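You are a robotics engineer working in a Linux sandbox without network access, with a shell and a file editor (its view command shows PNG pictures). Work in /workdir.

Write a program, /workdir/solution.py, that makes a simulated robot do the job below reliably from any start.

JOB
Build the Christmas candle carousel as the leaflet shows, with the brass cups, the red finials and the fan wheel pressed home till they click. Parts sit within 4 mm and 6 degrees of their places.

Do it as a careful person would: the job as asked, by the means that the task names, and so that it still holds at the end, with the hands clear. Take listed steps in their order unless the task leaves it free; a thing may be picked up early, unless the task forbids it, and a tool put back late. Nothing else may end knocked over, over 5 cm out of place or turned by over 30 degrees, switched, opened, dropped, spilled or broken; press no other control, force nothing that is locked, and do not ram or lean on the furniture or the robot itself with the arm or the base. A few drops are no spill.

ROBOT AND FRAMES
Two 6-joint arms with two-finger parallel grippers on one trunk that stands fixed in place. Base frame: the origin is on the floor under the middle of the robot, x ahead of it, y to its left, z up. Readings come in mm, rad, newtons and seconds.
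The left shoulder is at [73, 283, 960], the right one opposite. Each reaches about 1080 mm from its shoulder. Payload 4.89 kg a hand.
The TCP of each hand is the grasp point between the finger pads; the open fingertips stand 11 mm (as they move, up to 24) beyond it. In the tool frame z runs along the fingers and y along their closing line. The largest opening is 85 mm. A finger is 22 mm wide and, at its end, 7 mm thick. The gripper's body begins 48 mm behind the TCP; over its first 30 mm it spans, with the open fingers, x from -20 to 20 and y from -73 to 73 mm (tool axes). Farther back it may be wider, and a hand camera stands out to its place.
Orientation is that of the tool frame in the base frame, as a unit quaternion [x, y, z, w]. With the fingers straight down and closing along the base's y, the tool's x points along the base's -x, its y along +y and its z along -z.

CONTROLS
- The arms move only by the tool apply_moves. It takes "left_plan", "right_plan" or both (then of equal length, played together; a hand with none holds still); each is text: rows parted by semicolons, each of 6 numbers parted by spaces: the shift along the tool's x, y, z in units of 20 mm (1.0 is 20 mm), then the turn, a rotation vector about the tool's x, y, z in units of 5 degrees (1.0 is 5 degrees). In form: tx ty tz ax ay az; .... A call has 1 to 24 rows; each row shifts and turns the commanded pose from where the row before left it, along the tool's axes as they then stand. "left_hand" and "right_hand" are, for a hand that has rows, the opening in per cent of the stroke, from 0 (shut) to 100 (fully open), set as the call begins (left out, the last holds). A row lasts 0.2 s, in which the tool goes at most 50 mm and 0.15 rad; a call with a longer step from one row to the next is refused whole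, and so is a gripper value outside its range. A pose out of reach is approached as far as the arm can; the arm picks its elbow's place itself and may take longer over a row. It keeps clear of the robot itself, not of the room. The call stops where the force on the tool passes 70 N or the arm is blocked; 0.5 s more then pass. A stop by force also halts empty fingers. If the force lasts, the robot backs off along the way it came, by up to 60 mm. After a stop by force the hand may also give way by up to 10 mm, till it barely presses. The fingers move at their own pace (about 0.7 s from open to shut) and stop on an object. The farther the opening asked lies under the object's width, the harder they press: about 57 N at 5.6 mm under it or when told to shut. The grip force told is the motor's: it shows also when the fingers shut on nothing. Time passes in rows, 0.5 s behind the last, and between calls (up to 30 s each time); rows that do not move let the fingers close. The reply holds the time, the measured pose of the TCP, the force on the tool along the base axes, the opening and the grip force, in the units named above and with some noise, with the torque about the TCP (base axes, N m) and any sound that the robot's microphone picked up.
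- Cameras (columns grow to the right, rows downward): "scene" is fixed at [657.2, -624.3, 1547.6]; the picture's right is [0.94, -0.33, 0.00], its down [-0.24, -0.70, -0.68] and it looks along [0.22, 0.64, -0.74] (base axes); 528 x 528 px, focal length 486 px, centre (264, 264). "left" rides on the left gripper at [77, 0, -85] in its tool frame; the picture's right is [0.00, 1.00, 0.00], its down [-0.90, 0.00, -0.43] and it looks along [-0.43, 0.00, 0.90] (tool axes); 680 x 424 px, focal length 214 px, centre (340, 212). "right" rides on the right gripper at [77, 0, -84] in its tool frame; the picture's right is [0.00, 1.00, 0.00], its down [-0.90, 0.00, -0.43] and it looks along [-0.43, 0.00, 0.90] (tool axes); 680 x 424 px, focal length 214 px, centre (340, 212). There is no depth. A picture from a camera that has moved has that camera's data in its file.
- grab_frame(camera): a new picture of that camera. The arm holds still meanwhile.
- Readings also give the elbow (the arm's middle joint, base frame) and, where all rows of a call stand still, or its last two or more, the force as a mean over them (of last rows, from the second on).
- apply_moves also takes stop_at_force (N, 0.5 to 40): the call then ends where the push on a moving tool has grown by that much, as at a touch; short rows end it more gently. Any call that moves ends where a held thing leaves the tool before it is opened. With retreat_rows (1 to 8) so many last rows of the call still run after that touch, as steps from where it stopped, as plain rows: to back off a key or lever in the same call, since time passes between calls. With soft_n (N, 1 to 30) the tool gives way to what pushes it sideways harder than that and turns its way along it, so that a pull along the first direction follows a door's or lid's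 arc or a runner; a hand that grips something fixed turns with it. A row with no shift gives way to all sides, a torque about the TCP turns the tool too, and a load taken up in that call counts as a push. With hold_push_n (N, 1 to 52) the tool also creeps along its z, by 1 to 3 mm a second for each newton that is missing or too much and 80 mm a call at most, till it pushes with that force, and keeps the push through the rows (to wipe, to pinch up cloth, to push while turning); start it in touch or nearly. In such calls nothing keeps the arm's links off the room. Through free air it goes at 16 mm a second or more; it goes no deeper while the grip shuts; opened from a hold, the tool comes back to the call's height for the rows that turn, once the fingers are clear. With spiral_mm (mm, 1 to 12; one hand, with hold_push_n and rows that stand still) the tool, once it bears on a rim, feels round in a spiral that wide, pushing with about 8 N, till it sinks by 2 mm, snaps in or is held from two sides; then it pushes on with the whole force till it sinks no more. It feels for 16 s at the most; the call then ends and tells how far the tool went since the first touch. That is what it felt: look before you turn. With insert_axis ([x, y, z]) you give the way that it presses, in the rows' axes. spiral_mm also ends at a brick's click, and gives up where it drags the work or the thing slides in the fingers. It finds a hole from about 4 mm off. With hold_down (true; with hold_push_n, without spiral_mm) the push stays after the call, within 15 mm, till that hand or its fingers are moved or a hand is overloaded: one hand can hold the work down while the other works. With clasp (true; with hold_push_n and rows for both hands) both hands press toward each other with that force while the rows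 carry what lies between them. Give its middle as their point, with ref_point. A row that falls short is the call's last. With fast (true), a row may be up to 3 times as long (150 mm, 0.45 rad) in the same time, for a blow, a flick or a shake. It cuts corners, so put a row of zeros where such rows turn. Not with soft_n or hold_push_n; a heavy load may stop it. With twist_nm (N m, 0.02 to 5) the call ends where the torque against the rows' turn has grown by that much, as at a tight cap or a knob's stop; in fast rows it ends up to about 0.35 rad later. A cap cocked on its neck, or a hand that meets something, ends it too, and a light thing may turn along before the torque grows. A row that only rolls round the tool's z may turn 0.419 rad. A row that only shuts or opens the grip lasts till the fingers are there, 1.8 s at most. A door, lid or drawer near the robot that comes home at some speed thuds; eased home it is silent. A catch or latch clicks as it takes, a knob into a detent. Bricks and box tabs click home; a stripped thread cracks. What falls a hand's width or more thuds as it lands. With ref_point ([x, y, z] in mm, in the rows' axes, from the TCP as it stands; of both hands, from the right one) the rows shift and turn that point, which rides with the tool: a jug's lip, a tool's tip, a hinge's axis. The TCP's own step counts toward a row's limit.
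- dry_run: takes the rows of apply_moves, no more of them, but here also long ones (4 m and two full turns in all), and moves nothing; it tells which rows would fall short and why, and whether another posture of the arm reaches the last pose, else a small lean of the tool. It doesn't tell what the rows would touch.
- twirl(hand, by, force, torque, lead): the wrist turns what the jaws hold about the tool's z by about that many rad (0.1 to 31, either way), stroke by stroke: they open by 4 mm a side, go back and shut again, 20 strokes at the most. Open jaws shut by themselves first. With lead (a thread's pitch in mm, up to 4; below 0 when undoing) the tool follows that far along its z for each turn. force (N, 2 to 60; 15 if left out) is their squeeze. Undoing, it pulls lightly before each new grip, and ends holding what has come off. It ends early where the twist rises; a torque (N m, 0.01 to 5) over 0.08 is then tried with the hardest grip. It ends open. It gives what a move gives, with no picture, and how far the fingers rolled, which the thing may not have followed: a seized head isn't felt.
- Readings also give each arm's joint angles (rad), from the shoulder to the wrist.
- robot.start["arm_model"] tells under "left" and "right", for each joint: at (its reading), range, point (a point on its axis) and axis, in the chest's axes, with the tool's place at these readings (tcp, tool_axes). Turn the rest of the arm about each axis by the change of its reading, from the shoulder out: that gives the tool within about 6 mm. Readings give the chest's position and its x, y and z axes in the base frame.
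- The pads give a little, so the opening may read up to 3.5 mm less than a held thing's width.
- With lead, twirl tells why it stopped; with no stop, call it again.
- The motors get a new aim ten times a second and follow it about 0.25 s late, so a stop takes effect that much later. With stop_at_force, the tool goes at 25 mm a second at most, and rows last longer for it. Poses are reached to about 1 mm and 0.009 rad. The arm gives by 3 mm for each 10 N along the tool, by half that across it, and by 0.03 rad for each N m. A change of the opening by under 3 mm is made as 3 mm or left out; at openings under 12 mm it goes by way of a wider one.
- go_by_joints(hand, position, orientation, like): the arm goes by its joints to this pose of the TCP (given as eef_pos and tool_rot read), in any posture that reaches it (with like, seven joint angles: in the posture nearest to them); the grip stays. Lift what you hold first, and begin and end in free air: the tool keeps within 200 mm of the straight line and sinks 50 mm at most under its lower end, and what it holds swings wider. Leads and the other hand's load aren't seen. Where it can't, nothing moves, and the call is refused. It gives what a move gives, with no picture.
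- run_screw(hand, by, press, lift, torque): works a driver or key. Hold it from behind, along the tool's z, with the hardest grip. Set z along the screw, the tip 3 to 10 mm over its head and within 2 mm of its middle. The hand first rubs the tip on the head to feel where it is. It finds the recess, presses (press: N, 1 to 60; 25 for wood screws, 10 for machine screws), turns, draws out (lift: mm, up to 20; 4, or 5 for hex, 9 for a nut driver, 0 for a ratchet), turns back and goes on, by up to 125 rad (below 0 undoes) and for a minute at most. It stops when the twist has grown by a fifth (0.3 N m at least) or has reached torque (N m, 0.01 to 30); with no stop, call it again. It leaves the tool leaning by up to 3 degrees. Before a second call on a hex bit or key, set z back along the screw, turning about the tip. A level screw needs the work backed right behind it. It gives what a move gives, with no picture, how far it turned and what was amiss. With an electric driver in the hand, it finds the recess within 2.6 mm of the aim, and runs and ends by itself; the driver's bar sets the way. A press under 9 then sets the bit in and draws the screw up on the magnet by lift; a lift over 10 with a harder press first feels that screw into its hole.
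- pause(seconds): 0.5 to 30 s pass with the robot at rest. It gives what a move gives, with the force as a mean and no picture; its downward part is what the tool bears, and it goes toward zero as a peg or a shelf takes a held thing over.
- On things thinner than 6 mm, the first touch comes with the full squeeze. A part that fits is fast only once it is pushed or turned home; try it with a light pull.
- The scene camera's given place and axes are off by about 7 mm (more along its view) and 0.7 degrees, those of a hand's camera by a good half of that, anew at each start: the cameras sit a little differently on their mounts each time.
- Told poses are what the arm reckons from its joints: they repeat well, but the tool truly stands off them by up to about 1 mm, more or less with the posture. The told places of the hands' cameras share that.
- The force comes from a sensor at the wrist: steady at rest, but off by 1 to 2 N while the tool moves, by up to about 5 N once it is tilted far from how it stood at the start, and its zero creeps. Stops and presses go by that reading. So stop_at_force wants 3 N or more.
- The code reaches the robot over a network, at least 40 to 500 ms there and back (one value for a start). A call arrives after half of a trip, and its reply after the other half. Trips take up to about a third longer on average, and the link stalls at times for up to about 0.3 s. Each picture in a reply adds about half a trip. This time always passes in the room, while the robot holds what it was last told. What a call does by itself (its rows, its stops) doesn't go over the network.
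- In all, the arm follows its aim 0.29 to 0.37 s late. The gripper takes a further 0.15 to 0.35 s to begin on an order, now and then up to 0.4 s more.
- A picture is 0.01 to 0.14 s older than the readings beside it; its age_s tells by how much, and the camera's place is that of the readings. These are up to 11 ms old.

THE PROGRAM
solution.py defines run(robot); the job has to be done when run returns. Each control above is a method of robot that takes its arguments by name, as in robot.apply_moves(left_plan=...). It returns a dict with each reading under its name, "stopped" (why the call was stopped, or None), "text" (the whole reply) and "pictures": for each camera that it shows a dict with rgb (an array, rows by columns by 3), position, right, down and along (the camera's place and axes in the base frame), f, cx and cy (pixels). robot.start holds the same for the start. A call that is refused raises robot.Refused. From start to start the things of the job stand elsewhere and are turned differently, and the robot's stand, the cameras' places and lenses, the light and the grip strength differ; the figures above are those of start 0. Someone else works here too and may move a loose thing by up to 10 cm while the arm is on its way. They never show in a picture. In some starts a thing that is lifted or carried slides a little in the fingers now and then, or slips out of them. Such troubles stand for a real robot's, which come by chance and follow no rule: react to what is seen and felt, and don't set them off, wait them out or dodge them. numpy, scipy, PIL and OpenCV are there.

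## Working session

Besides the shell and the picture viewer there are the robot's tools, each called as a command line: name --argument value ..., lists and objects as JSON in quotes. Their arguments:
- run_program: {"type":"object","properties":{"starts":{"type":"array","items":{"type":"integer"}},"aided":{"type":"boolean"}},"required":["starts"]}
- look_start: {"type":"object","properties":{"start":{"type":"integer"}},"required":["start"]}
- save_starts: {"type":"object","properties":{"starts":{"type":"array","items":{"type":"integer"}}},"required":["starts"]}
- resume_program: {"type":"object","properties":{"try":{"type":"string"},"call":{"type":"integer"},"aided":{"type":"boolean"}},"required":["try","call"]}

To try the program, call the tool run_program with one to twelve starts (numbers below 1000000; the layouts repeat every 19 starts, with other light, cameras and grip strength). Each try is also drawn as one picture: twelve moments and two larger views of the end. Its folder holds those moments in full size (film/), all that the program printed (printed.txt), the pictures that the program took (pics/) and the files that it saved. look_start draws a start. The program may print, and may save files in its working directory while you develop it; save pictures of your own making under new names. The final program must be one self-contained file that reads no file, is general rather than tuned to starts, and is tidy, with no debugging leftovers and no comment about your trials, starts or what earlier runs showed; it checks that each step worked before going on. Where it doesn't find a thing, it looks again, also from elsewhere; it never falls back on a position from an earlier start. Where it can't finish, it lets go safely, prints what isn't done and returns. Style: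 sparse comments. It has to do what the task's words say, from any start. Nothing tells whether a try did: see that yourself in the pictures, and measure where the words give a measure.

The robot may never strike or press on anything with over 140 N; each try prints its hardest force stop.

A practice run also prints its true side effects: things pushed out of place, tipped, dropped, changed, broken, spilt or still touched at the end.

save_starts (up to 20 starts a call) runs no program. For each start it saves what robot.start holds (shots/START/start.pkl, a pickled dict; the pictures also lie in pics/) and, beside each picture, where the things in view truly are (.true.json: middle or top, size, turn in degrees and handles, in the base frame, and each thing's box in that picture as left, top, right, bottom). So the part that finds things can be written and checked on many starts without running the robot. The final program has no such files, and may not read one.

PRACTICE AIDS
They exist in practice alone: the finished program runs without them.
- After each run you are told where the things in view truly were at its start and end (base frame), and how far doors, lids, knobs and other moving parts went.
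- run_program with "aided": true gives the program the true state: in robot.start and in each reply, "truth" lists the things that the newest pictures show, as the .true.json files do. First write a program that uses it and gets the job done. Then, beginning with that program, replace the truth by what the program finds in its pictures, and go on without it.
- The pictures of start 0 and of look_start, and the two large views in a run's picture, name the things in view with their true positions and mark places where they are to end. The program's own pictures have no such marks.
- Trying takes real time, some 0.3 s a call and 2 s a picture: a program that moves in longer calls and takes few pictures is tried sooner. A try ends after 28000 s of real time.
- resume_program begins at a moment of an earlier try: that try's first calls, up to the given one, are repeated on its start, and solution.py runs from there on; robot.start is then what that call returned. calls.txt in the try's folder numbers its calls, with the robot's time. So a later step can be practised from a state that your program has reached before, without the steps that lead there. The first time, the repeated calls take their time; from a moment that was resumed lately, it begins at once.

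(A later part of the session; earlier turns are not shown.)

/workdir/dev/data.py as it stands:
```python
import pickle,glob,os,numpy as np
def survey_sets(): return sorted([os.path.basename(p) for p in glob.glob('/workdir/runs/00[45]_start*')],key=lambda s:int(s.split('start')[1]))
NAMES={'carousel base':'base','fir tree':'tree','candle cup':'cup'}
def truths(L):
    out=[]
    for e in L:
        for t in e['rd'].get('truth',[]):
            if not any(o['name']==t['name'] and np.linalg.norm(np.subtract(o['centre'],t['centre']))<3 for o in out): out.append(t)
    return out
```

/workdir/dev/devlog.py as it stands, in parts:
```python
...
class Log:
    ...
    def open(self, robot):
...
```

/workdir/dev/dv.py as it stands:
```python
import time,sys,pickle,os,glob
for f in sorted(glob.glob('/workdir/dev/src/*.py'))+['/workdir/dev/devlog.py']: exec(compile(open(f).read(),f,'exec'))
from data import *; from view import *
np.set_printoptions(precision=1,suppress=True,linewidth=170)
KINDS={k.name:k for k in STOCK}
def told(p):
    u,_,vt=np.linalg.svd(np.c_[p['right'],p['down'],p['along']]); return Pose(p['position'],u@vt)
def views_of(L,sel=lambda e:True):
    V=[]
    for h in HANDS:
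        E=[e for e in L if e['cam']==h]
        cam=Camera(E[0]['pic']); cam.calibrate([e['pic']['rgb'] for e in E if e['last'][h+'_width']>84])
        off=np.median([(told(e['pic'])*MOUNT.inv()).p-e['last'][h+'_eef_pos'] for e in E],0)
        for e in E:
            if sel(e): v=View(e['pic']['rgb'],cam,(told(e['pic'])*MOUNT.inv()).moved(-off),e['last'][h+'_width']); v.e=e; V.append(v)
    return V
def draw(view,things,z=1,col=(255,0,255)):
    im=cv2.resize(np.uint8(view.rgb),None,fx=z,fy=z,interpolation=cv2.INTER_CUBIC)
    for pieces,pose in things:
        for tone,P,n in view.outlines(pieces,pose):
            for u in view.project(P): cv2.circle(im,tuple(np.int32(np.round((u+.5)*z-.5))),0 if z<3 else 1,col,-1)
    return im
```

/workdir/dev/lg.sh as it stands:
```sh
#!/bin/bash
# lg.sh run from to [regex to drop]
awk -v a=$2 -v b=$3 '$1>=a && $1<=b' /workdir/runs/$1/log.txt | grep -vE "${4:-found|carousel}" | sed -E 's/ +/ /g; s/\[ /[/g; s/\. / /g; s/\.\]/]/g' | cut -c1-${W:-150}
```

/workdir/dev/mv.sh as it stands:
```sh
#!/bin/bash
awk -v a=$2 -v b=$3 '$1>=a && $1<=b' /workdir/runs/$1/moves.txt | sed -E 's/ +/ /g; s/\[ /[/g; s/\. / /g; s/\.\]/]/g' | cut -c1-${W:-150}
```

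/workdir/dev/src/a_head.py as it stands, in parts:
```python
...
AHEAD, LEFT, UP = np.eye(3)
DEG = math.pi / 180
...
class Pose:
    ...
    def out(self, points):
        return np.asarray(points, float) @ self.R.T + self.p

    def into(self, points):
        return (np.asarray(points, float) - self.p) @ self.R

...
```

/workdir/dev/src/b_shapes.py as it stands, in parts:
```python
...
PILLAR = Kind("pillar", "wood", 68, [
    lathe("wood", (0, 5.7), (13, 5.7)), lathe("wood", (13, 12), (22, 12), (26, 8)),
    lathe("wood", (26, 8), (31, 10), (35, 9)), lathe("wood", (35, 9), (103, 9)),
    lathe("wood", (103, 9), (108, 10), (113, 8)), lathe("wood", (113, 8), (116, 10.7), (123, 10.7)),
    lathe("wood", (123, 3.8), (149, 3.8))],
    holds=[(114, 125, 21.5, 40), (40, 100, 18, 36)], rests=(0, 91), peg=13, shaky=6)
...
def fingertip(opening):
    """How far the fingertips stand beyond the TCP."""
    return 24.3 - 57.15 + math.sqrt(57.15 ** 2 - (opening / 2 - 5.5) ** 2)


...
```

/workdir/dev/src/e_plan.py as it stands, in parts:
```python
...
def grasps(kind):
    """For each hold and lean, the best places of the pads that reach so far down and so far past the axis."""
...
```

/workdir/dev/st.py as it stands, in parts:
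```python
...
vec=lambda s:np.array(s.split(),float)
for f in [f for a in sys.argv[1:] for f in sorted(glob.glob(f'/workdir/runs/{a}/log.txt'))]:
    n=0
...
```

```bash
cd /workdir/dev; ./lg.sh 012_start7 25 36; ./lg.sh 012_start7 205 250; ./mv.sh 012_start7 230 256
```

```text
31 24 target [720 144 740] [892.9 168.7 740 ] ['cross bar', 'finial']
31 26 PLAN finial t89 right lean 90 c1.0 [751 8 769] t1 r-51 s706 38 -> spot t90 [663 -314 769] t0 r-3 s500 38
33 26 gone finial [750.6 7.1 750.2]
33 26 other 0.78 [753.8 17.8 749.6] 89
33 26 refit finial 0.72 0.0 [749.9 4.8 749.9] 89 moved [-0 0.1 -0.4] 
33 26 TROUBLE the finial is not where it was
205 59 held cup 0.004 [1 0 -1] -2 at [651.4 92.4 796.6] 
205 59 hole [-0.6 -0.5 -0 ]
209 59 aim (0, 0) [-0.3 -0 14.2]
210 59 touch cup [0.3 0.2 1.1] F [-0.2 -0.1 1.9]
214 59 pressed cup 'snap' F [-1.7 -2.5 40.3] high -1.0
220 59 sits cup 0.65 [-0.3 -0.5 -2.2] 1.8 
220 60 cost cup [[3, 3, 6], [3, 3, 3], [3, 3, 3]]
220 60 PLAN cup t0 left lean 0 c0.8 [643 -209 779] t0 r-6 s750 39 -> SEAT [789 95 789] t0 r-15 s690 39
226 60 other 0.78 [643.1 -208.5 739.9] 0
226 60 refit cup 0.73 0.75 [643.1 -208.5 754.1] 0 moved [-0.1 0 -0.2] 
228 60 refit cup 0.75 0.81 [643.2 -208.5 754.1] 0 moved [0.1 -0.1 -0.2] 
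230 60 picked cup left lean 0 w 20.7 err [-0 -0 0.2]
234 61 held cup 0.002 [-0.5 0 1.5] 0 at [789.4 95.8 798 ] 
234 61 hole [-0.1 0 -0 ]
237 61 aim (0, 0) [0.4 -0.5 14.4]
238 61 wedged 7.72
239 61 touch cup [0.5 -0.4 5.8] F [-1.3 -0.3 -4.8]
245 61 held cup 0.000 [-0.5 0 1.5] 0 at [787.3 93.6 798.9] 
245 61 TROUBLE the base is not where it was
247 61 heard thud, thud
248 61 slid cup 0.113 [0.5 0 4 ] 0 at [640 -166.8 780.9] 
230 524.8 l [643.2 -208.4 779.3] e [0 0 0.1] 0.0 F [0.5 0.4 0.1] w 20.7 {'left_hand': 0.0}
231 526.3 l [642.9 -208.5 804.2] e [-0.3 -0.1 -0.1] 0.0 F [0.2 0.3 -0.3] w 20.7 
232 527.8 l [642.4 -208.3 866.3] e [-0.5 0.2 0 ] 0.0 F [-0.1 0.1 -0.4] w 20.7 
233 531.9 l [789.3 95.8 822.7] e [0.3 0.4 -0.6] 0.3 F [-0.2 0.1 0.3] w 20.7 
235 534.1 l [787.1 94 805.8] e [0.2 -0.3 0.5] 0.3 F [-0.2 0 0.6] w 20.7 
236 535.5 l [786.6 94.8 803.7] e [-0.3 0.5 -0.1] 0.3 F [-0.1 -0.3 0.7] w 20.7 
237 536.8 l [787.2 94 803.7] e [0.3 -0.3 -0.1] 0.5 F [-0.2 0.3 0.6] w 20.7 
238 538.9 l [787.3 94.2 797 ] e [0.4 -0.1 12.7] 0.4 F [0.1 0.4 0.4] w 20.7 stopped in row 6 (left hand): the force on the tool changed by as much {'st
239 540.6 l [787.2 94.2 795.1] e [-0.1 0 13.8] 0.2 F [-1.5 0 -4.2] w 20.7 snap stopped in row 5 (left hand): the force on the tool changed by as much 
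240 541.7 l [786.5 94.1 793.7] e [-0.4 -0 0.8] 0.3 F [0.2 0.4 -3.1] w 20.7 
241 542.9 l [786.8 93.8 792.3] e [-0.2 -0.4 1.1] 0.4 F [1 -0.3 -2.1] w 20.7 
242 544.0 l [787.1 93.7 790.7] e [-0.2 -0.3 0.7] 0.5 F [1 -0.6 -2.1] w 20.7 
243 545.1 l [787.2 93.7 789.8] e [-0.3 -0.2 1 ] 0.6 F [0.8 -0.8 -1.6] w 20.7 
244 547.0 l [787 93.6 823.9] e [-0.2 -0.1 0.6] 0.4 F [-0.1 -0.1 -5.3] w 20.7 
246 549.0 l [787.7 93.9 854 ] e [0.7 0.3 0.1] 0.4 F [-0.1 0.4 -5.7] w 20.7 
247 553.1 l [639.9 -167.4 805.8] e [-1.1 -0.4 1.5] 1.4 F [-1.3 -2.8 1.2] w 21.3 thud, thud 
249 555.1 l [640.3 -167.2 802.4] e [-1.1 0 12.1] 0.5 F [-8.2 2.1 24.9] w 21.7 
250 556.5 l [640.4 -167.5 802.1] e [-1 -0.3 24.8] 0.3 F [-0.7 -0.7 -1.6] w 21.7 stopped in row 3 (left hand): the force on the tool changed by as much
251 558.0 l [640.7 -167.3 802.1] e [-1.2 0.8 12 ] 0.5 F [-9.9 4.4 21.4] w 21.7 
252 559.1 l [640.8 -167.3 802.1] e [-0.8 0.3 13.6] 0.5 F [-8 2.2 22.6] w 21.7 
253 561.8 l [640.7 -167.4 802.1] e [-0.1 -0.1 0 ] 0.6 F [-0.1 -0.1 0.3] w 39.1 {'left_hand': 45.9}
254 563.3 l [641.4 -166.3 807.7] e [0.7 1.1 -14.4] 1.3 F [-0.4 0.3 0.2] w 39.1 
256 566.1 l [641.6 -165.1 1000.1] e [0.2 1.2 0.1] 0.0 F [-0.2 0 -0.2] w 39.1 
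```

View /workdir/runs/012_start7/film.png

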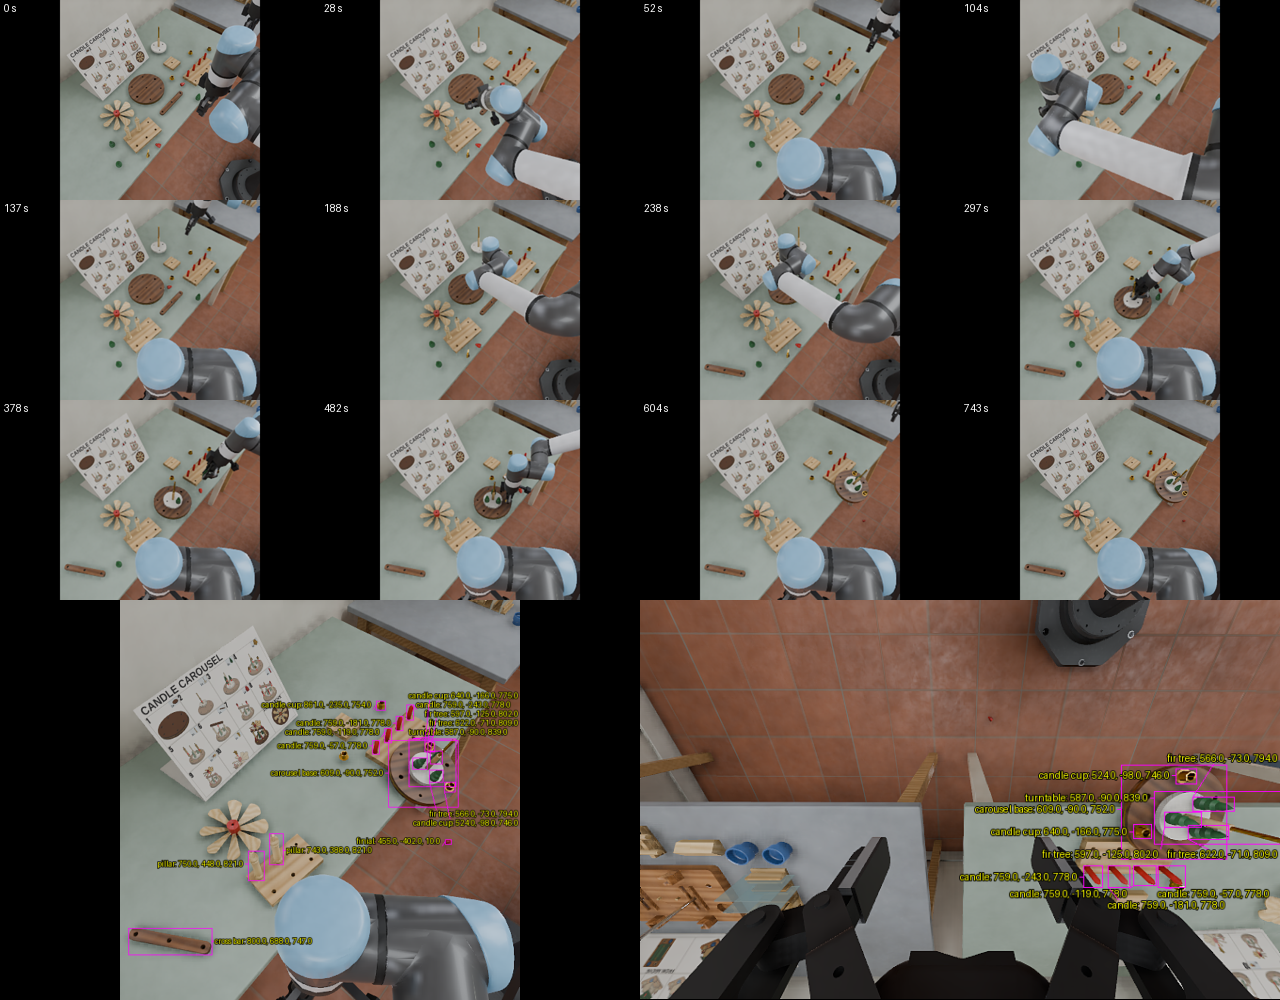

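```bash
cd /workdir/runs; for d in 011* 012*; do grep -HE "PLAN pillar|picked pillar|no good grip on the pillar" $d/log.txt | sed -E 's/ +/ /g; s/\[ /[/g; s/\. / /g; s/\.\]/]/g; s/\/log.txt//' | cut -c1-105 | head -7; done | head -60
```

```text
011_start0:658 1506 PLAN pillar t0 left lean 0 c1.0 [862 381 863] t0 r-37 s705 40 -> SEAT [809 127 863] t
011_start0:667 1533 picked pillar left lean 0 w 21.2 err [-0.5 0 0.2]
011_start0:679 1554 PLAN pillar t0 left lean 10 c1.0 [854 321 860] t10 r2 s660 40 -> SEAT [808 -33 861] t
011_start0:686 1567 picked pillar left lean 10 w 21.2 err [-0.1 0 1.2]
011_start15:298 754 PLAN pillar t0 left lean 0 c1.0 [837 479 860] t0 r-40 s682 40 -> SEAT [773 -34 861] t
011_start15:307 783 picked pillar left lean 0 w 20.8 err [-0.6 -0 0.1]
011_start15:321 812 PLAN pillar t0 left lean 0 c1.0 [838 419 860] t0 r-3 s682 40 -> SEAT [758 125 861] t0
011_start15:328 829 picked pillar left lean 0 w 21.3 err [0.1 0 0.3]
011_start5:363 765 PLAN pillar t0 left lean 0 c1.0 [768 518 861] t0 r-36 s619 40 -> SEAT [778 15 861] t0 
011_start5:372 792 picked pillar left lean 0 w 20.8 err [0 0 0.6]
011_start5:384 814 PLAN pillar t0 left lean 0 c1.0 [769 459 860] t0 r6 s614 40 -> SEAT [754 172 861] t0 r
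011_start5:391 829 picked pillar left lean 0 w 21.2 err [0.2 0 0.5]
011_start6:401 871 PLAN pillar t0 left lean 0 c1.0 [792 301 861] t0 r51 s644 40 -> SEAT [764 -68 861] t0 
011_start6:410 897 picked pillar left lean 0 w 21.1 err [0.1 -0 0.1]
011_start6:422 1045 PLAN pillar t0 left lean 0 c1.0 [793 241 860] t0 r6 s658 40 -> SEAT [767 90 861] t0 r
011_start6:429 1058 picked pillar left lean 0 w 20.9 err [0.2 0 0 ]
011_start7:311 770 PLAN pillar t0 left lean 0 c1.0 [744 389 861] t0 r-36 s591 40 -> SEAT [725 60 861] t0 
011_start7:320 797 picked pillar left lean 0 w 21.3 err [-0.9 0 -0.3]
011_start7:333 821 PLAN pillar t0 left lean 0 c1.0 [751 448 861] t0 r-2 s596 40 -> SEAT [708 218 861] t0 
011_start7:340 836 picked pillar left lean 0 w 21.3 err [-0.3 -0 -0.1]
011_start8:376 732 PLAN pillar t0 left lean 0 c1.0 [744 266 863] t0 r45 s606 40 -> SEAT [716 -70 863] t0 
011_start8:385 757 picked pillar left lean 0 w 21.4 err [0 -0 0.5]
011_start8:397 777 PLAN pillar t0 left lean 0 c1.0 [744 326 860] t0 r-1 s594 40 -> SEAT [720 89 861] t0 r
011_start8:404 791 picked pillar left lean 0 w 21.1 err [-0.3 -0 0.5]
011_start9:407 779 PLAN pillar t0 left lean 0 c1.0 [744 314 860] t0 r-53 s598 40 -> SEAT [759 145 861] t0
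011_start9:416 804 picked pillar left lean 0 w 21.2 err [0.5 0 0.2]
011_start9:445 843 PLAN pillar t0 left lean 0 c1.0 [744 374 860] t0 r-6 s590 40 -> SEAT [698 -4 861] t0 r
011_start9:452 855 picked pillar left lean 0 w 20.8 err [0.1 0 -0 ]
012_start1:295 44 PLAN pillar t0 left lean 20 c0.4 [803 290 832] t20 r31 s736 36 -> SEAT [775 90 832] t20
012_start1:304 44 picked pillar left lean 20 w 19.2 err [0.6 -0 -0.1]
012_start1:361 59 PLAN pillar t0 left lean 20 c0.4 [797 351 832] t20 r-15 s561 36 -> SEAT [753 -71 832] t
012_start1:370 59 TROUBLE no good grip on the pillar
012_start1:401 72 PLAN pillar t0 left lean 20 c0.4 [797 350 832] t20 r-13 s561 36 -> SEAT [753 -71 832] t
012_start1:410 72 TROUBLE no good grip on the pillar
012_start1:441 87 PLAN pillar t0 left lean 20 c0.4 [798 349 832] t20 r-40 s582 36 -> SEAT [753 -71 832] t
012_start10:365 74 PLAN pillar t0 left lean 20 c0.4 [841 327 832] t20 r49 s615 36 -> SEAT [798 -104 832] 
012_start10:375 74 TROUBLE no good grip on the pillar
012_start10:406 87 PLAN pillar t0 left lean 20 c0.4 [842 327 832] t20 r55 s622 36 -> SEAT [820 58 832] t2
012_start10:415 87 TROUBLE no good grip on the pillar
012_start10:446 101 PLAN pillar t0 left lean 20 c0.4 [841 262 832] t20 r-47 s646 36 -> SEAT [798 -104 832
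012_start10:455 101 TROUBLE no good grip on the pillar
012_start10:486 115 PLAN pillar t0 left lean 20 c0.4 [842 327 832] t20 r68 s636 36 -> SEAT [797 -104 832]
012_start14:267 47 PLAN pillar t0 left lean 20 c0.4 [748 298 832] t20 r-47 s548 36 -> SEAT [705 -105 832]
012_start14:277 47 TROUBLE no good grip on the pillar
012_start14:308 60 PLAN pillar t0 left lean 20 c0.4 [748 298 832] t20 r-48 s550 36 -> SEAT [704 -105 832]
012_start14:317 60 TROUBLE no good grip on the pillar
012_start14:348 74 PLAN pillar t0 left lean 20 c0.4 [751 298 832] t20 r68 s640 36 -> SEAT [726 55 832] t2
012_start14:383 88 PLAN pillar t0 left lean 20 c0.4 [743 363 832] t20 r55 s518 36 -> SEAT [721 57 832] t2
012_start14:392 88 TROUBLE no good grip on the pillar
012_start5:305 43 PLAN pillar t0 left lean 20 c0.4 [771 520 832] t20 r-19 s695 36 -> SEAT [753 175 832] t
012_start5:315 44 TROUBLE no good grip on the pillar
012_start5:346 57 PLAN pillar t0 left lean 20 c0.4 [772 520 832] t20 r-16 s697 36 -> SEAT [753 174 832] t
012_start5:354 57 picked pillar left lean 20 w 19.5 err [0.3 -0 0.6]
012_start5:378 59 PLAN pillar t0 left lean 20 c0.4 [766 458 832] t20 r-5 s523 36 -> SEAT [774 13 832] t20
012_start5:386 59 TROUBLE no good grip on the pillar
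012_start5:417 72 PLAN pillar t0 left lean 0 c1.0 [769 459 861] t0 r1 s614 40 -> SEAT [777 14 861] t0 r1 
```

```bash
cd /workdir/dev; cat show.py; cat lk.py; python3 - <<'E'
from dv import *
for g in grasps(PILLAR):
    if g.lean<50*DEG: 
        tip=g.pose.out(fingertip(g.width)*UP)
        print(round(g.lean/DEG),g.width,round(g.cost,2),tip.round(1), 'collar in tool', g.pose.into([[0,0,116],[0,0,123],[0,0,149]]).round(0).tolist()) if g.pose.R[1,1]>0 else 0
E
```

```text
from lk import *
# show.py w z run:call,call ...   zoomed on the held part (or the tool), with the believed parts
w,z=int(sys.argv[1]),float(sys.argv[2]); ims=[]
for a in sys.argv[3:]:
    run,calls=a.split(':'); L=looks(run)
    for r in L:
        if str(r['call']) in calls.split(','):
            v=view_of(r,L); T=[]
            allp=sum((placed(KINDS[n].pieces,Pose(p,R)) for n,p,R,s in r['parts']),[])
            c=v.tool.out(25*UP)
            if r['held']:
                k=KINDS[r['held'][0]]; p=v.tool*Pose(*r['held'][1:]); T=[(k.pieces,p)]; v.blind[:]=0
            im=zoom(v,c,w,z,T+[(allp,Pose([0,0,0]))]) if w<400 else draw(v,[(allp,Pose([0,0,0]))])
            ims.append(lab(im,run[9:]+':'+str(r['call'])))
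sheet(ims,max(1,int(1450/ims[0].shape[1])),'a.png')
from dv import *
def looks(run):
    out=[]
    with open(f'/workdir/runs/{run}/looks.pkl','rb') as f:
        while True:
            try: out.append(pickle.load(f))
            except EOFError: break
    F=sorted([f for f in glob.glob(f'/workdir/runs/{run}/pics/*.png') if not os.path.basename(f).startswith('000')],key=lambda f:int(os.path.basename(f).split('_')[0]))
    if len(F)!=len(out): print('pics',len(F),'records',len(out))
    for r,f in zip(out,F): r['run']=run; r['file']=f
    return out
def rgb_of(r): return cv2.imread(r['file'])[...,::-1].copy()
def view_of(r,L=None):
    rgb=rgb_of(r); cam=Camera(dict(f=r['f'],cx=r['cx'],cy=r['cy'],rgb=rgb))
    last=[q for q in (L or [r]) if q['hand']==r['hand']][-1]
    cam.seat=Pose(*last['seat']); cam.table_colour=r['colour']
    v=View(rgb,cam,Pose(*r['tool']),r['width']); v.mind(r['racks']); v.r=r; return v
def true_of(r,name,p):
    T=[t for t in r['truth'] if LOG.NAMES.get(t['name'],t['name'])==name]
    return min(T,key=lambda t:norm(np.array(t['centre'])-p)) if T else None
def zoom(v,c,w,z,things=()):
    u=v.project(np.array([c],float))[0]; im=crop(np.uint8(v.rgb),u,w,w,z)
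    for (pieces,p),col in zip(things,((255,0,255),(0,255,255),(255,255,0))):
        for tone,P,n in v.outlines(pieces,p):
            for q in v.project(P): cv2.circle(im,tuple(np.int32((q-u+w/2)*z)),1,col,-1)
    return im
0 22 1.79 [ -4.   0. 118.] collar in tool [[-4.0, 0.0, 26.0], [-4.0, 0.0, 19.0], [-4.0, 0.0, -7.0]]
0 22 0.98 [ 0.  0. 90.] collar in tool [[0.0, 0.0, -2.0], [0.0, 0.0, -9.0], [0.0, 0.0, -35.0]]
0 22 0.98 [ 0.  0. 92.] collar in tool [[0.0, 0.0, 0.0], [0.0, 0.0, -7.0], [0.0, 0.0, -33.0]]
10 22 0.98 [ 4.  0. 90.] collar in tool [[-1.0, 0.0, -2.0], [-2.0, 0.0, -9.0], [-6.0, 0.0, -35.0]]
10 22 0.99 [ 4.  0. 94.] collar in tool [[0.0, 0.0, 2.0], [-1.0, 0.0, -5.0], [-6.0, 0.0, -31.0]]
10 22 2.12 [  6.   0. 120.] collar in tool [[7.0, 0.0, 27.0], [5.0, 0.0, 20.0], [1.0, 0.0, -6.0]]
20 22 2.22 [  8.   0. 122.] collar in tool [[10.0, 0.0, 27.0], [7.0, 0.0, 20.0], [-2.0, 0.0, -4.0]]
20 22 0.98 [ 9.  0. 90.] collar in tool [[-0.0, 0.0, -3.0], [-3.0, 0.0, -10.0], [-12.0, 0.0, -34.0]]
20 22 0.99 [ 9.  0. 96.] collar in tool [[2.0, 0.0, 2.0], [-1.0, 0.0, -4.0], [-10.0, 0.0, -29.0]]
30 22 2.51 [ -6.   0. 109.] collar in tool [[-9.0, 0.0, 21.0], [-12.0, 0.0, 15.0], [-25.0, 0.0, -8.0]]
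30 22 1.46 [ -4.   0. 111.] collar in tool [[-6.0, 0.0, 22.0], [-9.0, 0.0, 16.0], [-22.0, 0.0, -7.0]]
30 22 1.28 [ -3.   0. 110.] collar in tool [[-6.0, 0.0, 20.0], [-9.0, 0.0, 14.0], [-22.0, 0.0, -8.0]]
30 22 2.35 [  9.   0. 124.] collar in tool [[12.0, 0.0, 26.0], [8.0, 0.0, 20.0], [-5.0, 0.0, -2.0]]
30 22 0.98 [13.  0. 92.] collar in tool [[-1.0, 0.0, -3.0], [-4.0, 0.0, -9.0], [-17.0, 0.0, -32.0]]
30 22 1.0 [13.  0. 98.] collar in tool [[2.0, 0.0, 2.0], [-1.0, 0.0, -4.0], [-14.0, 0.0, -27.0]]
38 22 1.62 [ -3.   0. 110.] collar in tool [[-6.0, 0.0, 21.0], [-10.0, 0.0, 16.0], [-26.0, 0.0, -5.0]]
38 22 1.28 [ -2.   0. 111.] collar in tool [[-5.0, 0.0, 21.0], [-9.0, 0.0, 16.0], [-25.0, 0.0, -5.0]]
38 22 2.23 [  8.   0. 125.] collar in tool [[12.0, 0.0, 26.0], [8.0, 0.0, 21.0], [-8.0, 0.0, 0.0]]
38 22 0.99 [16.  0. 94.] collar in tool [[-1.0, 0.0, -3.0], [-5.0, 0.0, -9.0], [-21.0, 0.0, -29.0]]
38 22 1.0 [16.  0. 99.] collar in tool [[2.0, 0.0, 1.0], [-2.0, 0.0, -5.0], [-18.0, 0.0, -25.0]]
45 22 1.53 [ -2.   0. 111.] collar in tool [[-5.0, 0.0, 22.0], [-10.0, 0.0, 17.0], [-28.0, 0.0, -1.0]]
45 22 1.29 [ -1.   0. 112.] collar in tool [[-4.0, 0.0, 22.0], [-8.0, 0.0, 17.0], [-27.0, 0.0, -1.0]]
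45 22 2.24 [  8.   0. 126.] collar in tool [[13.0, 0.0, 25.0], [8.0, 0.0, 21.0], [-11.0, 0.0, 2.0]]
45 22 1.01 [ 14.   0. 100.] collar in tool [[-1.0, 0.0, 3.0], [-6.0, 0.0, -2.0], [-25.0, 0.0, -20.0]]
45 22 1.0 [19.  0. 95.] collar in tool [[-1.0, 0.0, -4.0], [-6.0, 0.0, -9.0], [-25.0, 0.0, -28.0]]
10 18 1.14 [-7.  0. 62.] collar in tool [[-16.0, 0.0, -28.0], [-17.0, 0.0, -35.0], [-22.0, 0.0, -60.0]]
10 18 0.61 [-3.  0. 39.] collar in tool [[-16.0, 0.0, -51.0], [-18.0, 0.0, -58.0], [-22.0, 0.0, -84.0]]
20 18 0.81 [-3.  0. 78.] collar in tool [[-16.0, 0.0, -10.0], [-18.0, 0.0, -17.0], [-27.0, 0.0, -41.0]]
20 18 0.41 [ 5.  0. 62.] collar in tool [[-14.0, 0.0, -28.0], [-16.0, 0.0, -35.0], [-25.0, 0.0, -59.0]]
30 18 2.38 [-6.  0. 68.] collar in tool [[-29.0, 0.0, -14.0], [-33.0, 0.0, -20.0], [-46.0, 0.0, -43.0]]
30 18 2.42 [-6.  0. 80.] collar in tool [[-23.0, 0.0, -4.0], [-27.0, 0.0, -10.0], [-40.0, 0.0, -33.0]]
30 18 1.33 [-4.  0. 68.] collar in tool [[-27.0, 0.0, -15.0], [-31.0, 0.0, -21.0], [-44.0, 0.0, -44.0]]
30 18 1.36 [-4.  0. 80.] collar in tool [[-21.0, 0.0, -5.0], [-25.0, 0.0, -11.0], [-38.0, 0.0, -34.0]]
30 18 1.1 [-3.  0. 68.] collar in tool [[-27.0, 0.0, -16.0], [-30.0, 0.0, -22.0], [-43.0, 0.0, -44.0]]
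30 18 1.13 [-3.  0. 80.] collar in tool [[-21.0, 0.0, -5.0], [-24.0, 0.0, -12.0], [-37.0, 0.0, -34.0]]
30 18 0.68 [ 2.  0. 80.] collar in tool [[-16.0, 0.0, -8.0], [-20.0, 0.0, -14.0], [-33.0, 0.0, -37.0]]
30 18 0.39 [ 9.  0. 64.] collar in tool [[-18.0, 0.0, -25.0], [-22.0, 0.0, -31.0], [-35.0, 0.0, -54.0]]
38 18 1.5 [-3.  0. 68.] collar in tool [[-32.0, 0.0, -12.0], [-36.0, 0.0, -17.0], [-52.0, 0.0, -38.0]]
38 18 1.54 [-3.  0. 81.] collar in tool [[-24.0, 0.0, -2.0], [-28.0, 0.0, -7.0], [-44.0, 0.0, -28.0]]
38 18 1.15 [-2.  0. 68.] collar in tool [[-31.0, 0.0, -12.0], [-35.0, 0.0, -18.0], [-51.0, 0.0, -38.0]]
38 18 1.19 [-2.  0. 81.] collar in tool [[-23.0, 0.0, -2.0], [-27.0, 0.0, -8.0], [-43.0, 0.0, -28.0]]
38 18 0.6 [ 6.  0. 81.] collar in tool [[-17.0, 0.0, -7.0], [-21.0, 0.0, -13.0], [-37.0, 0.0, -33.0]]
38 18 0.42 [ 9.  0. 68.] collar in tool [[-22.0, 0.0, -19.0], [-27.0, 0.0, -25.0], [-43.0, 0.0, -45.0]]
45 18 1.4 [-2.  0. 68.] collar in tool [[-35.0, 0.0, -8.0], [-40.0, 0.0, -13.0], [-59.0, 0.0, -32.0]]
45 18 1.45 [-2.  0. 82.] collar in tool [[-25.0, 0.0, 2.0], [-30.0, 0.0, -3.0], [-49.0, 0.0, -22.0]]
45 18 1.16 [-1.  0. 68.] collar in tool [[-35.0, 0.0, -9.0], [-40.0, 0.0, -14.0], [-58.0, 0.0, -32.0]]
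45 18 1.2 [-1.  0. 82.] collar in tool [[-25.0, 0.0, 1.0], [-30.0, 0.0, -4.0], [-48.0, 0.0, -22.0]]
45 18 0.47 [ 8.  0. 68.] collar in tool [[-28.0, 0.0, -15.0], [-33.0, 0.0, -20.0], [-52.0, 0.0, -39.0]]
45 18 0.56 [ 8.  0. 82.] collar in tool [[-18.0, 0.0, -6.0], [-23.0, 0.0, -10.0], [-42.0, 0.0, -29.0]]
```

```bash
cd /workdir/dev; ./lg.sh 012_start5 620 665 'found (c|t|f|p|s)[a-z]{2}[^ ]|carousel|sits' | head -20;  ./lg.sh 012_start14 348 353; python3 st.py '012*'; python3 - <<'E'
import re,glob,collections,numpy as np
W=collections.defaultdict(list)
for d in glob.glob('/workdir/runs/01[12]*'):
    M={int(l.split()[0]):l for l in open(d+'/moves.txt')}
    F=lambda c:np.array(re.search(r'F \[(.*?)\]',M[c])[1].split(),float)
    for l in open(d+'/log.txt'):
        m=re.match(r'(\d+) \S+ picked ([a-z ]+) (left|right)',l)
        if m and int(m[1])+1 in M: c=int(m[1]); W[m[2]].append((F(c+1)[2]-F(c-1)[2],F(c+1)[2]-F(c-3)[2], F(c)[2]-F(c-3)[2]))
for k,v in W.items(): print(k,len(v),np.percentile(np.array(v),[0,50,100],axis=0).T.round(1).tolist())
E
```

```text
620 93 touch candle [-0.3 -0.4 -3.8] F [-0.8 0.8 3 ]
624 94 cost fan wheel [[3]]
624 94 PLAN fan wheel t0 left lean 10 c0.8 [949 398 786] t10 r-11 s742 50 -> SEAT [762 93 960] t10 r6 s660 50
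627 94 refit fan wheel 0.77 0.03 [949.9 398.6 758 ] 0 moved [-0.6 0.7 -0 ] 
627 94 TROUBLE the fan wheel is not where it was
658 103 found fan wheel 0.84 [955.6 460.7 758 ] 0 
658 103 cost fan wheel [[3]]
658 103 PLAN fan wheel t0 left lean 10 c0.8 [955 460 786] t10 r-6 s748 50 -> SEAT [763 93 960] t10 r6 s661 50
663 103 refit fan wheel 0.81 0.75 [955.4 460.9 756.6] 0 moved [-0.1 0.2 -1.4] 
665 103 refit fan wheel 0.79 0.71 [955.4 460.9 756.4] 1 moved [0 0 -1.6] 
348 64 sits turntable 0.87 [-0 0.1 0.1] 0.0 | true [714 -26 839] y-96 t0
348 64 sits tree 0.75 [0.1 2.5 -0.7] 0.8 | true [680 -22 801] y-10 t0
348 64 sits tree 0.75 [-2.7 -0.8 -0.6] 0.9 | true [729 -58 800] y-134 t0
348 64 sits tree 0.71 [2.7 -1.5 -0.3] 0.9 | true [735 3 800] y-93 t0
348 64 sits cup 0.54 [-0.3 0.1 0 ] 0.1 
348 64 sits cup 0.55 [-0.3 -0.3 -0.3] 0.4 
348 64 sits cup 0.61 [0.2 -0.1 -0.2] 1.0 
348 64 sits cup 0.55 [-0.1 0.2 -0.1] 0.3 | true [788 15 765] y134 t0
348 74 cost pillar [[3, 3], [3, 3]]
348 74 PLAN pillar t0 left lean 20 c0.4 [751 298 832] t20 r68 s640 36 -> SEAT [726 55 832] t20 r-24 s732 36
352 74 refit pillar 0.61 0.0 [749.8 300.9 820.5] 0 moved [0 -0.1 -1 ] | true [749 301 821] y-86 t0
352 74 TROUBLE the pillar is not where it was
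turntable tries {1: 5} xy 0.6 z [-0.9 -0.9 -0.2 -0.1  0. ] | sits [73 76 82] z [-0.8 -0.1  0.3] tilt 0.2
tree tries {1: 15} xy 0.7 z [-1.7 -1.4 -1.2 -0.9 -0.5] | sits [56 62 72] z [-2.6 -0.7  0.2] tilt 1.4
cup tries {1: 17, 2: 1} xy 0.5 z [-0.1  1.   1.3  1.3  8.5] | sits [36 47 54] z [-3.1 -0.2  1.5] tilt 3.1
     {"'snap'": 17} F [23. 37. 51.] high [-3.2 -0.9  0. ]
pillar tries {4: 1, 3: 1, 1: 1} xy 1.3 z [-0.2  5.6 11.3 11.4 11.5] | sits [57 61 70] z [-0.9  0.1  4.8] tilt 0.4
cross bar tries {1: 1} xy 0.6 z [0.6 0.6 0.6 0.6 0.6] | sits [71 71 72] z [-2.7 -0.4 -0.1] tilt 5.4
finial tries {1: 2} xy 0.5 z [0.7 0.8 0.9 1.  1.1] | sits [64 64 73] z [-1.  -0.2  0.1] tilt 2.2
     {"'snap'": 2} F [ 2. 12. 22.] high [-2.1 -0.8  0.4]
candle tries {1: 4} xy 1.0 z [-4.1 -3.9 -3.8 -3.7 -3.7] | sits [44 45 59] z [-2.1 -1.   0.2] tilt 0.5
fan wheel tries {1: 1} xy 0.8 z [2. 2. 2. 2. 2.] | sits [62 62 67] z [-0.1  0.7  1.5] tilt 1.4
     {"'snap'": 1} F [2. 2. 2.] high [1.9 1.9 1.9]
star tries {1: 1} xy 0.6 z [0.1 0.1 0.1 0.1 0.1] | sits [54 54 62] z [-0.8  0.1  1. ] tilt 0.4
cup 22 [[-1.6, -0.8, -0.1], [-1.6, -0.7, -0.1], [-0.7, 0.2, 0.7]]
cross bar 6 [[-1.6, -1.2, -0.4], [-1.4, -0.8, -0.5], [-0.4, 0.4, 1.6]]
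turntable 5 [[-1.8, -1.5, -0.9], [-1.7, -1.7, -1.1], [-1.0, 0.1, 0.3]]
tree 20 [[-1.6, -0.8, -0.1], [-1.2, -0.7, 0.0], [-0.6, 0.3, 0.8]]
finial 6 [[-2.5, -0.8, -0.2], [-1.0, -0.9, -0.8], [-0.7, -0.2, 1.2]]
star 2 [[-1.4, -1.0, -0.7], [-0.9, -0.7, -0.5], [0.3, 0.3, 0.3]]
pillar 3 [[-1.7, -1.0, -1.0], [-1.6, -1.5, -0.7], [-0.1, 0.0, 0.7]]
candle 4 [[-1.0, -0.9, -0.4], [-1.0, -0.8, -0.5], [-0.4, 0.2, 0.4]]
fan wheel 1 [[-1.2, -1.2, -1.2], [-1.7, -1.7, -1.7], [0.0, 0.0, 0.0]]
```

```bash
cd /workdir/dev; ./lg.sh 012_start5 606 624; ./mv.sh 012_start5 608 623; ./lg.sh 012_start5 455 475; cat ed.py
```

```text
608 93 refit candle 0.49 0.58 [789.5 -123.6 775.5] 0 moved [0.2 -0.8 1.7] | true [789 -123 778] y-86 t0
610 93 refit candle 0.52 0.63 [789.5 -123.7 776.2] 0 moved [-0 -0.2 2.4] | true [789 -123 778] y-86 t0
612 93 picked candle left lean 10 w 14.0 err [-0.4 -0 -0.4]
617 93 hole [0.5 0.5 -0 ]
619 93 aim (0, 0) [-0 0.7 18 ]
620 93 touch candle [-0.3 -0.4 -3.8] F [-0.8 0.8 3 ]
624 93 sits candle 0.6 [0.1 0.1 -1.2] 0.2 | true [824 152 799] y155 t0
624 94 cost fan wheel [[3]]
624 94 PLAN fan wheel t0 left lean 10 c0.8 [949 398 786] t10 r-11 s742 50 -> SEAT [762 93 960] t10 r6 s660 50
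609 1212.4 l [789.1 -124.2 824.3] e [-0.1 -0.5 0.3] 0.5 F [0.1 0.6 0 ] w 32.0 
611 1215.1 l [789.3 -123 795.4] e [0.1 0.7 -0.5] 0.1 F [-0.4 0.6 0 ] w 32.0 {'stop_at_force': 6}
612 1216.7 l [789.2 -123 795.5] e [-0.1 0 0.1] 0.0 F [-0.3 0.6 0.1] w 14.0 {'left_hand': 0.0}
613 1218.1 l [789.3 -123 820.3] e [0.1 0 -0.2] 0.0 F [-0.3 0.6 -1 ] w 14.0 
614 1220.0 l [789.1 -123.4 959.7] e [-0.2 -0.4 -0.2] 0.2 F [-0.1 0.5 -0.7] w 14.0 
615 1225.7 l [824.3 152 926.9] e [0.1 -0 0.8] 0.1 F [0.2 0 0.6] w 14.0 
616 1227.3 l [824.2 151.9 858.7] e [-0 -0.1 0.2] 0.1 F [0.1 -0.1 0.3] w 14.0 
618 1229.3 l [824.9 151.3 841.2] e [0.6 -0.3 0.7] 0.3 F [0.1 -0.5 0.7] w 14.0 
619 1230.5 l [824 152 838.5] e [-0.3 0.4 -0.5] 0.5 F [0.3 -0.6 0.5] w 14.0 
620 1233.3 l [824.1 151.4 816.7] e [-0.2 -0.2 1.2] 0.3 F [-0.5 0.2 3.5] w 14.0 {'stop_at_force': 8}
621 1234.3 l [824.1 151.4 816.7] e [-0 -0.3 -0.1] 0.2 F [0.1 0 2 ] w 14.0 
622 1236.2 l [824.1 151.3 816.6] e [0 -0.1 -0.1] 0.0 F [0.1 0.2 1.3] w 32.5 {'left_hand': 37.6}
623 1238.4 l [824.2 151.2 877.5] e [0.1 -0.1 0.1] 0.0 F [0 0.5 -0.1] w 32.5 
457 73 sits cross bar 0.72 [0.1 0.6 -2.7] 1.7 | true [764 94 877] y-81 t0
457 78 cost finial [[11, 11], [13, 12]]
457 78 PLAN finial t91 left lean 45 c2.1 [712 318 768] t46 r10 s752 38 -> spot t0 [719 271 767] t45 r-1 s431 38
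462 78 other 0.79 [688.2 324.3 749.5] 91
462 78 refit finial 0.74 0.78 [701.2 320.8 749.5] 91 moved [-0.1 0.1 -0.5] | true [701 321 750] y-15 t90
464 78 refit finial 0.76 0.81 [701.2 320.9 749.2] 92 moved [-0 0.1 -0.8] | true [701 321 750] y-15 t90
466 78 picked finial left lean 45 w 20.0 err [-0.3 -0 -0.1]
470 78 held finial 0.017 [-1.5 0 3 ] 0 at [737.3 270.7 781.9] | true [738 271 782] y-180 t2
472 78 down finial [0 0 1]
475 78 other 0.87 [740.9 271 737.7] 0
475 78 refit finial 0.86 0.86 [738.9 271 752.4] 0 moved [1.9 -0.1 -1.2] | true [737 271 753] y-180 t0
475 81 cost finial [[4, 4], [13, 12]]
475 81 PLAN finial t0 left lean 0 c1.3 [741 270 769] t0 r24 s586 38 -> SEAT [751 173 913] t0 r-4 s652 38
def sub(f,*pairs):
    p='/workdir/dev/'+('src/' if f[1]=='_' else '')+f; s=open(p).read()
    for a,b in zip(pairs[::2],pairs[1::2]):
        assert s.count(a)==1,(s.count(a),a); s=s.replace(a,b)
    open(p,'w').write(s)
```

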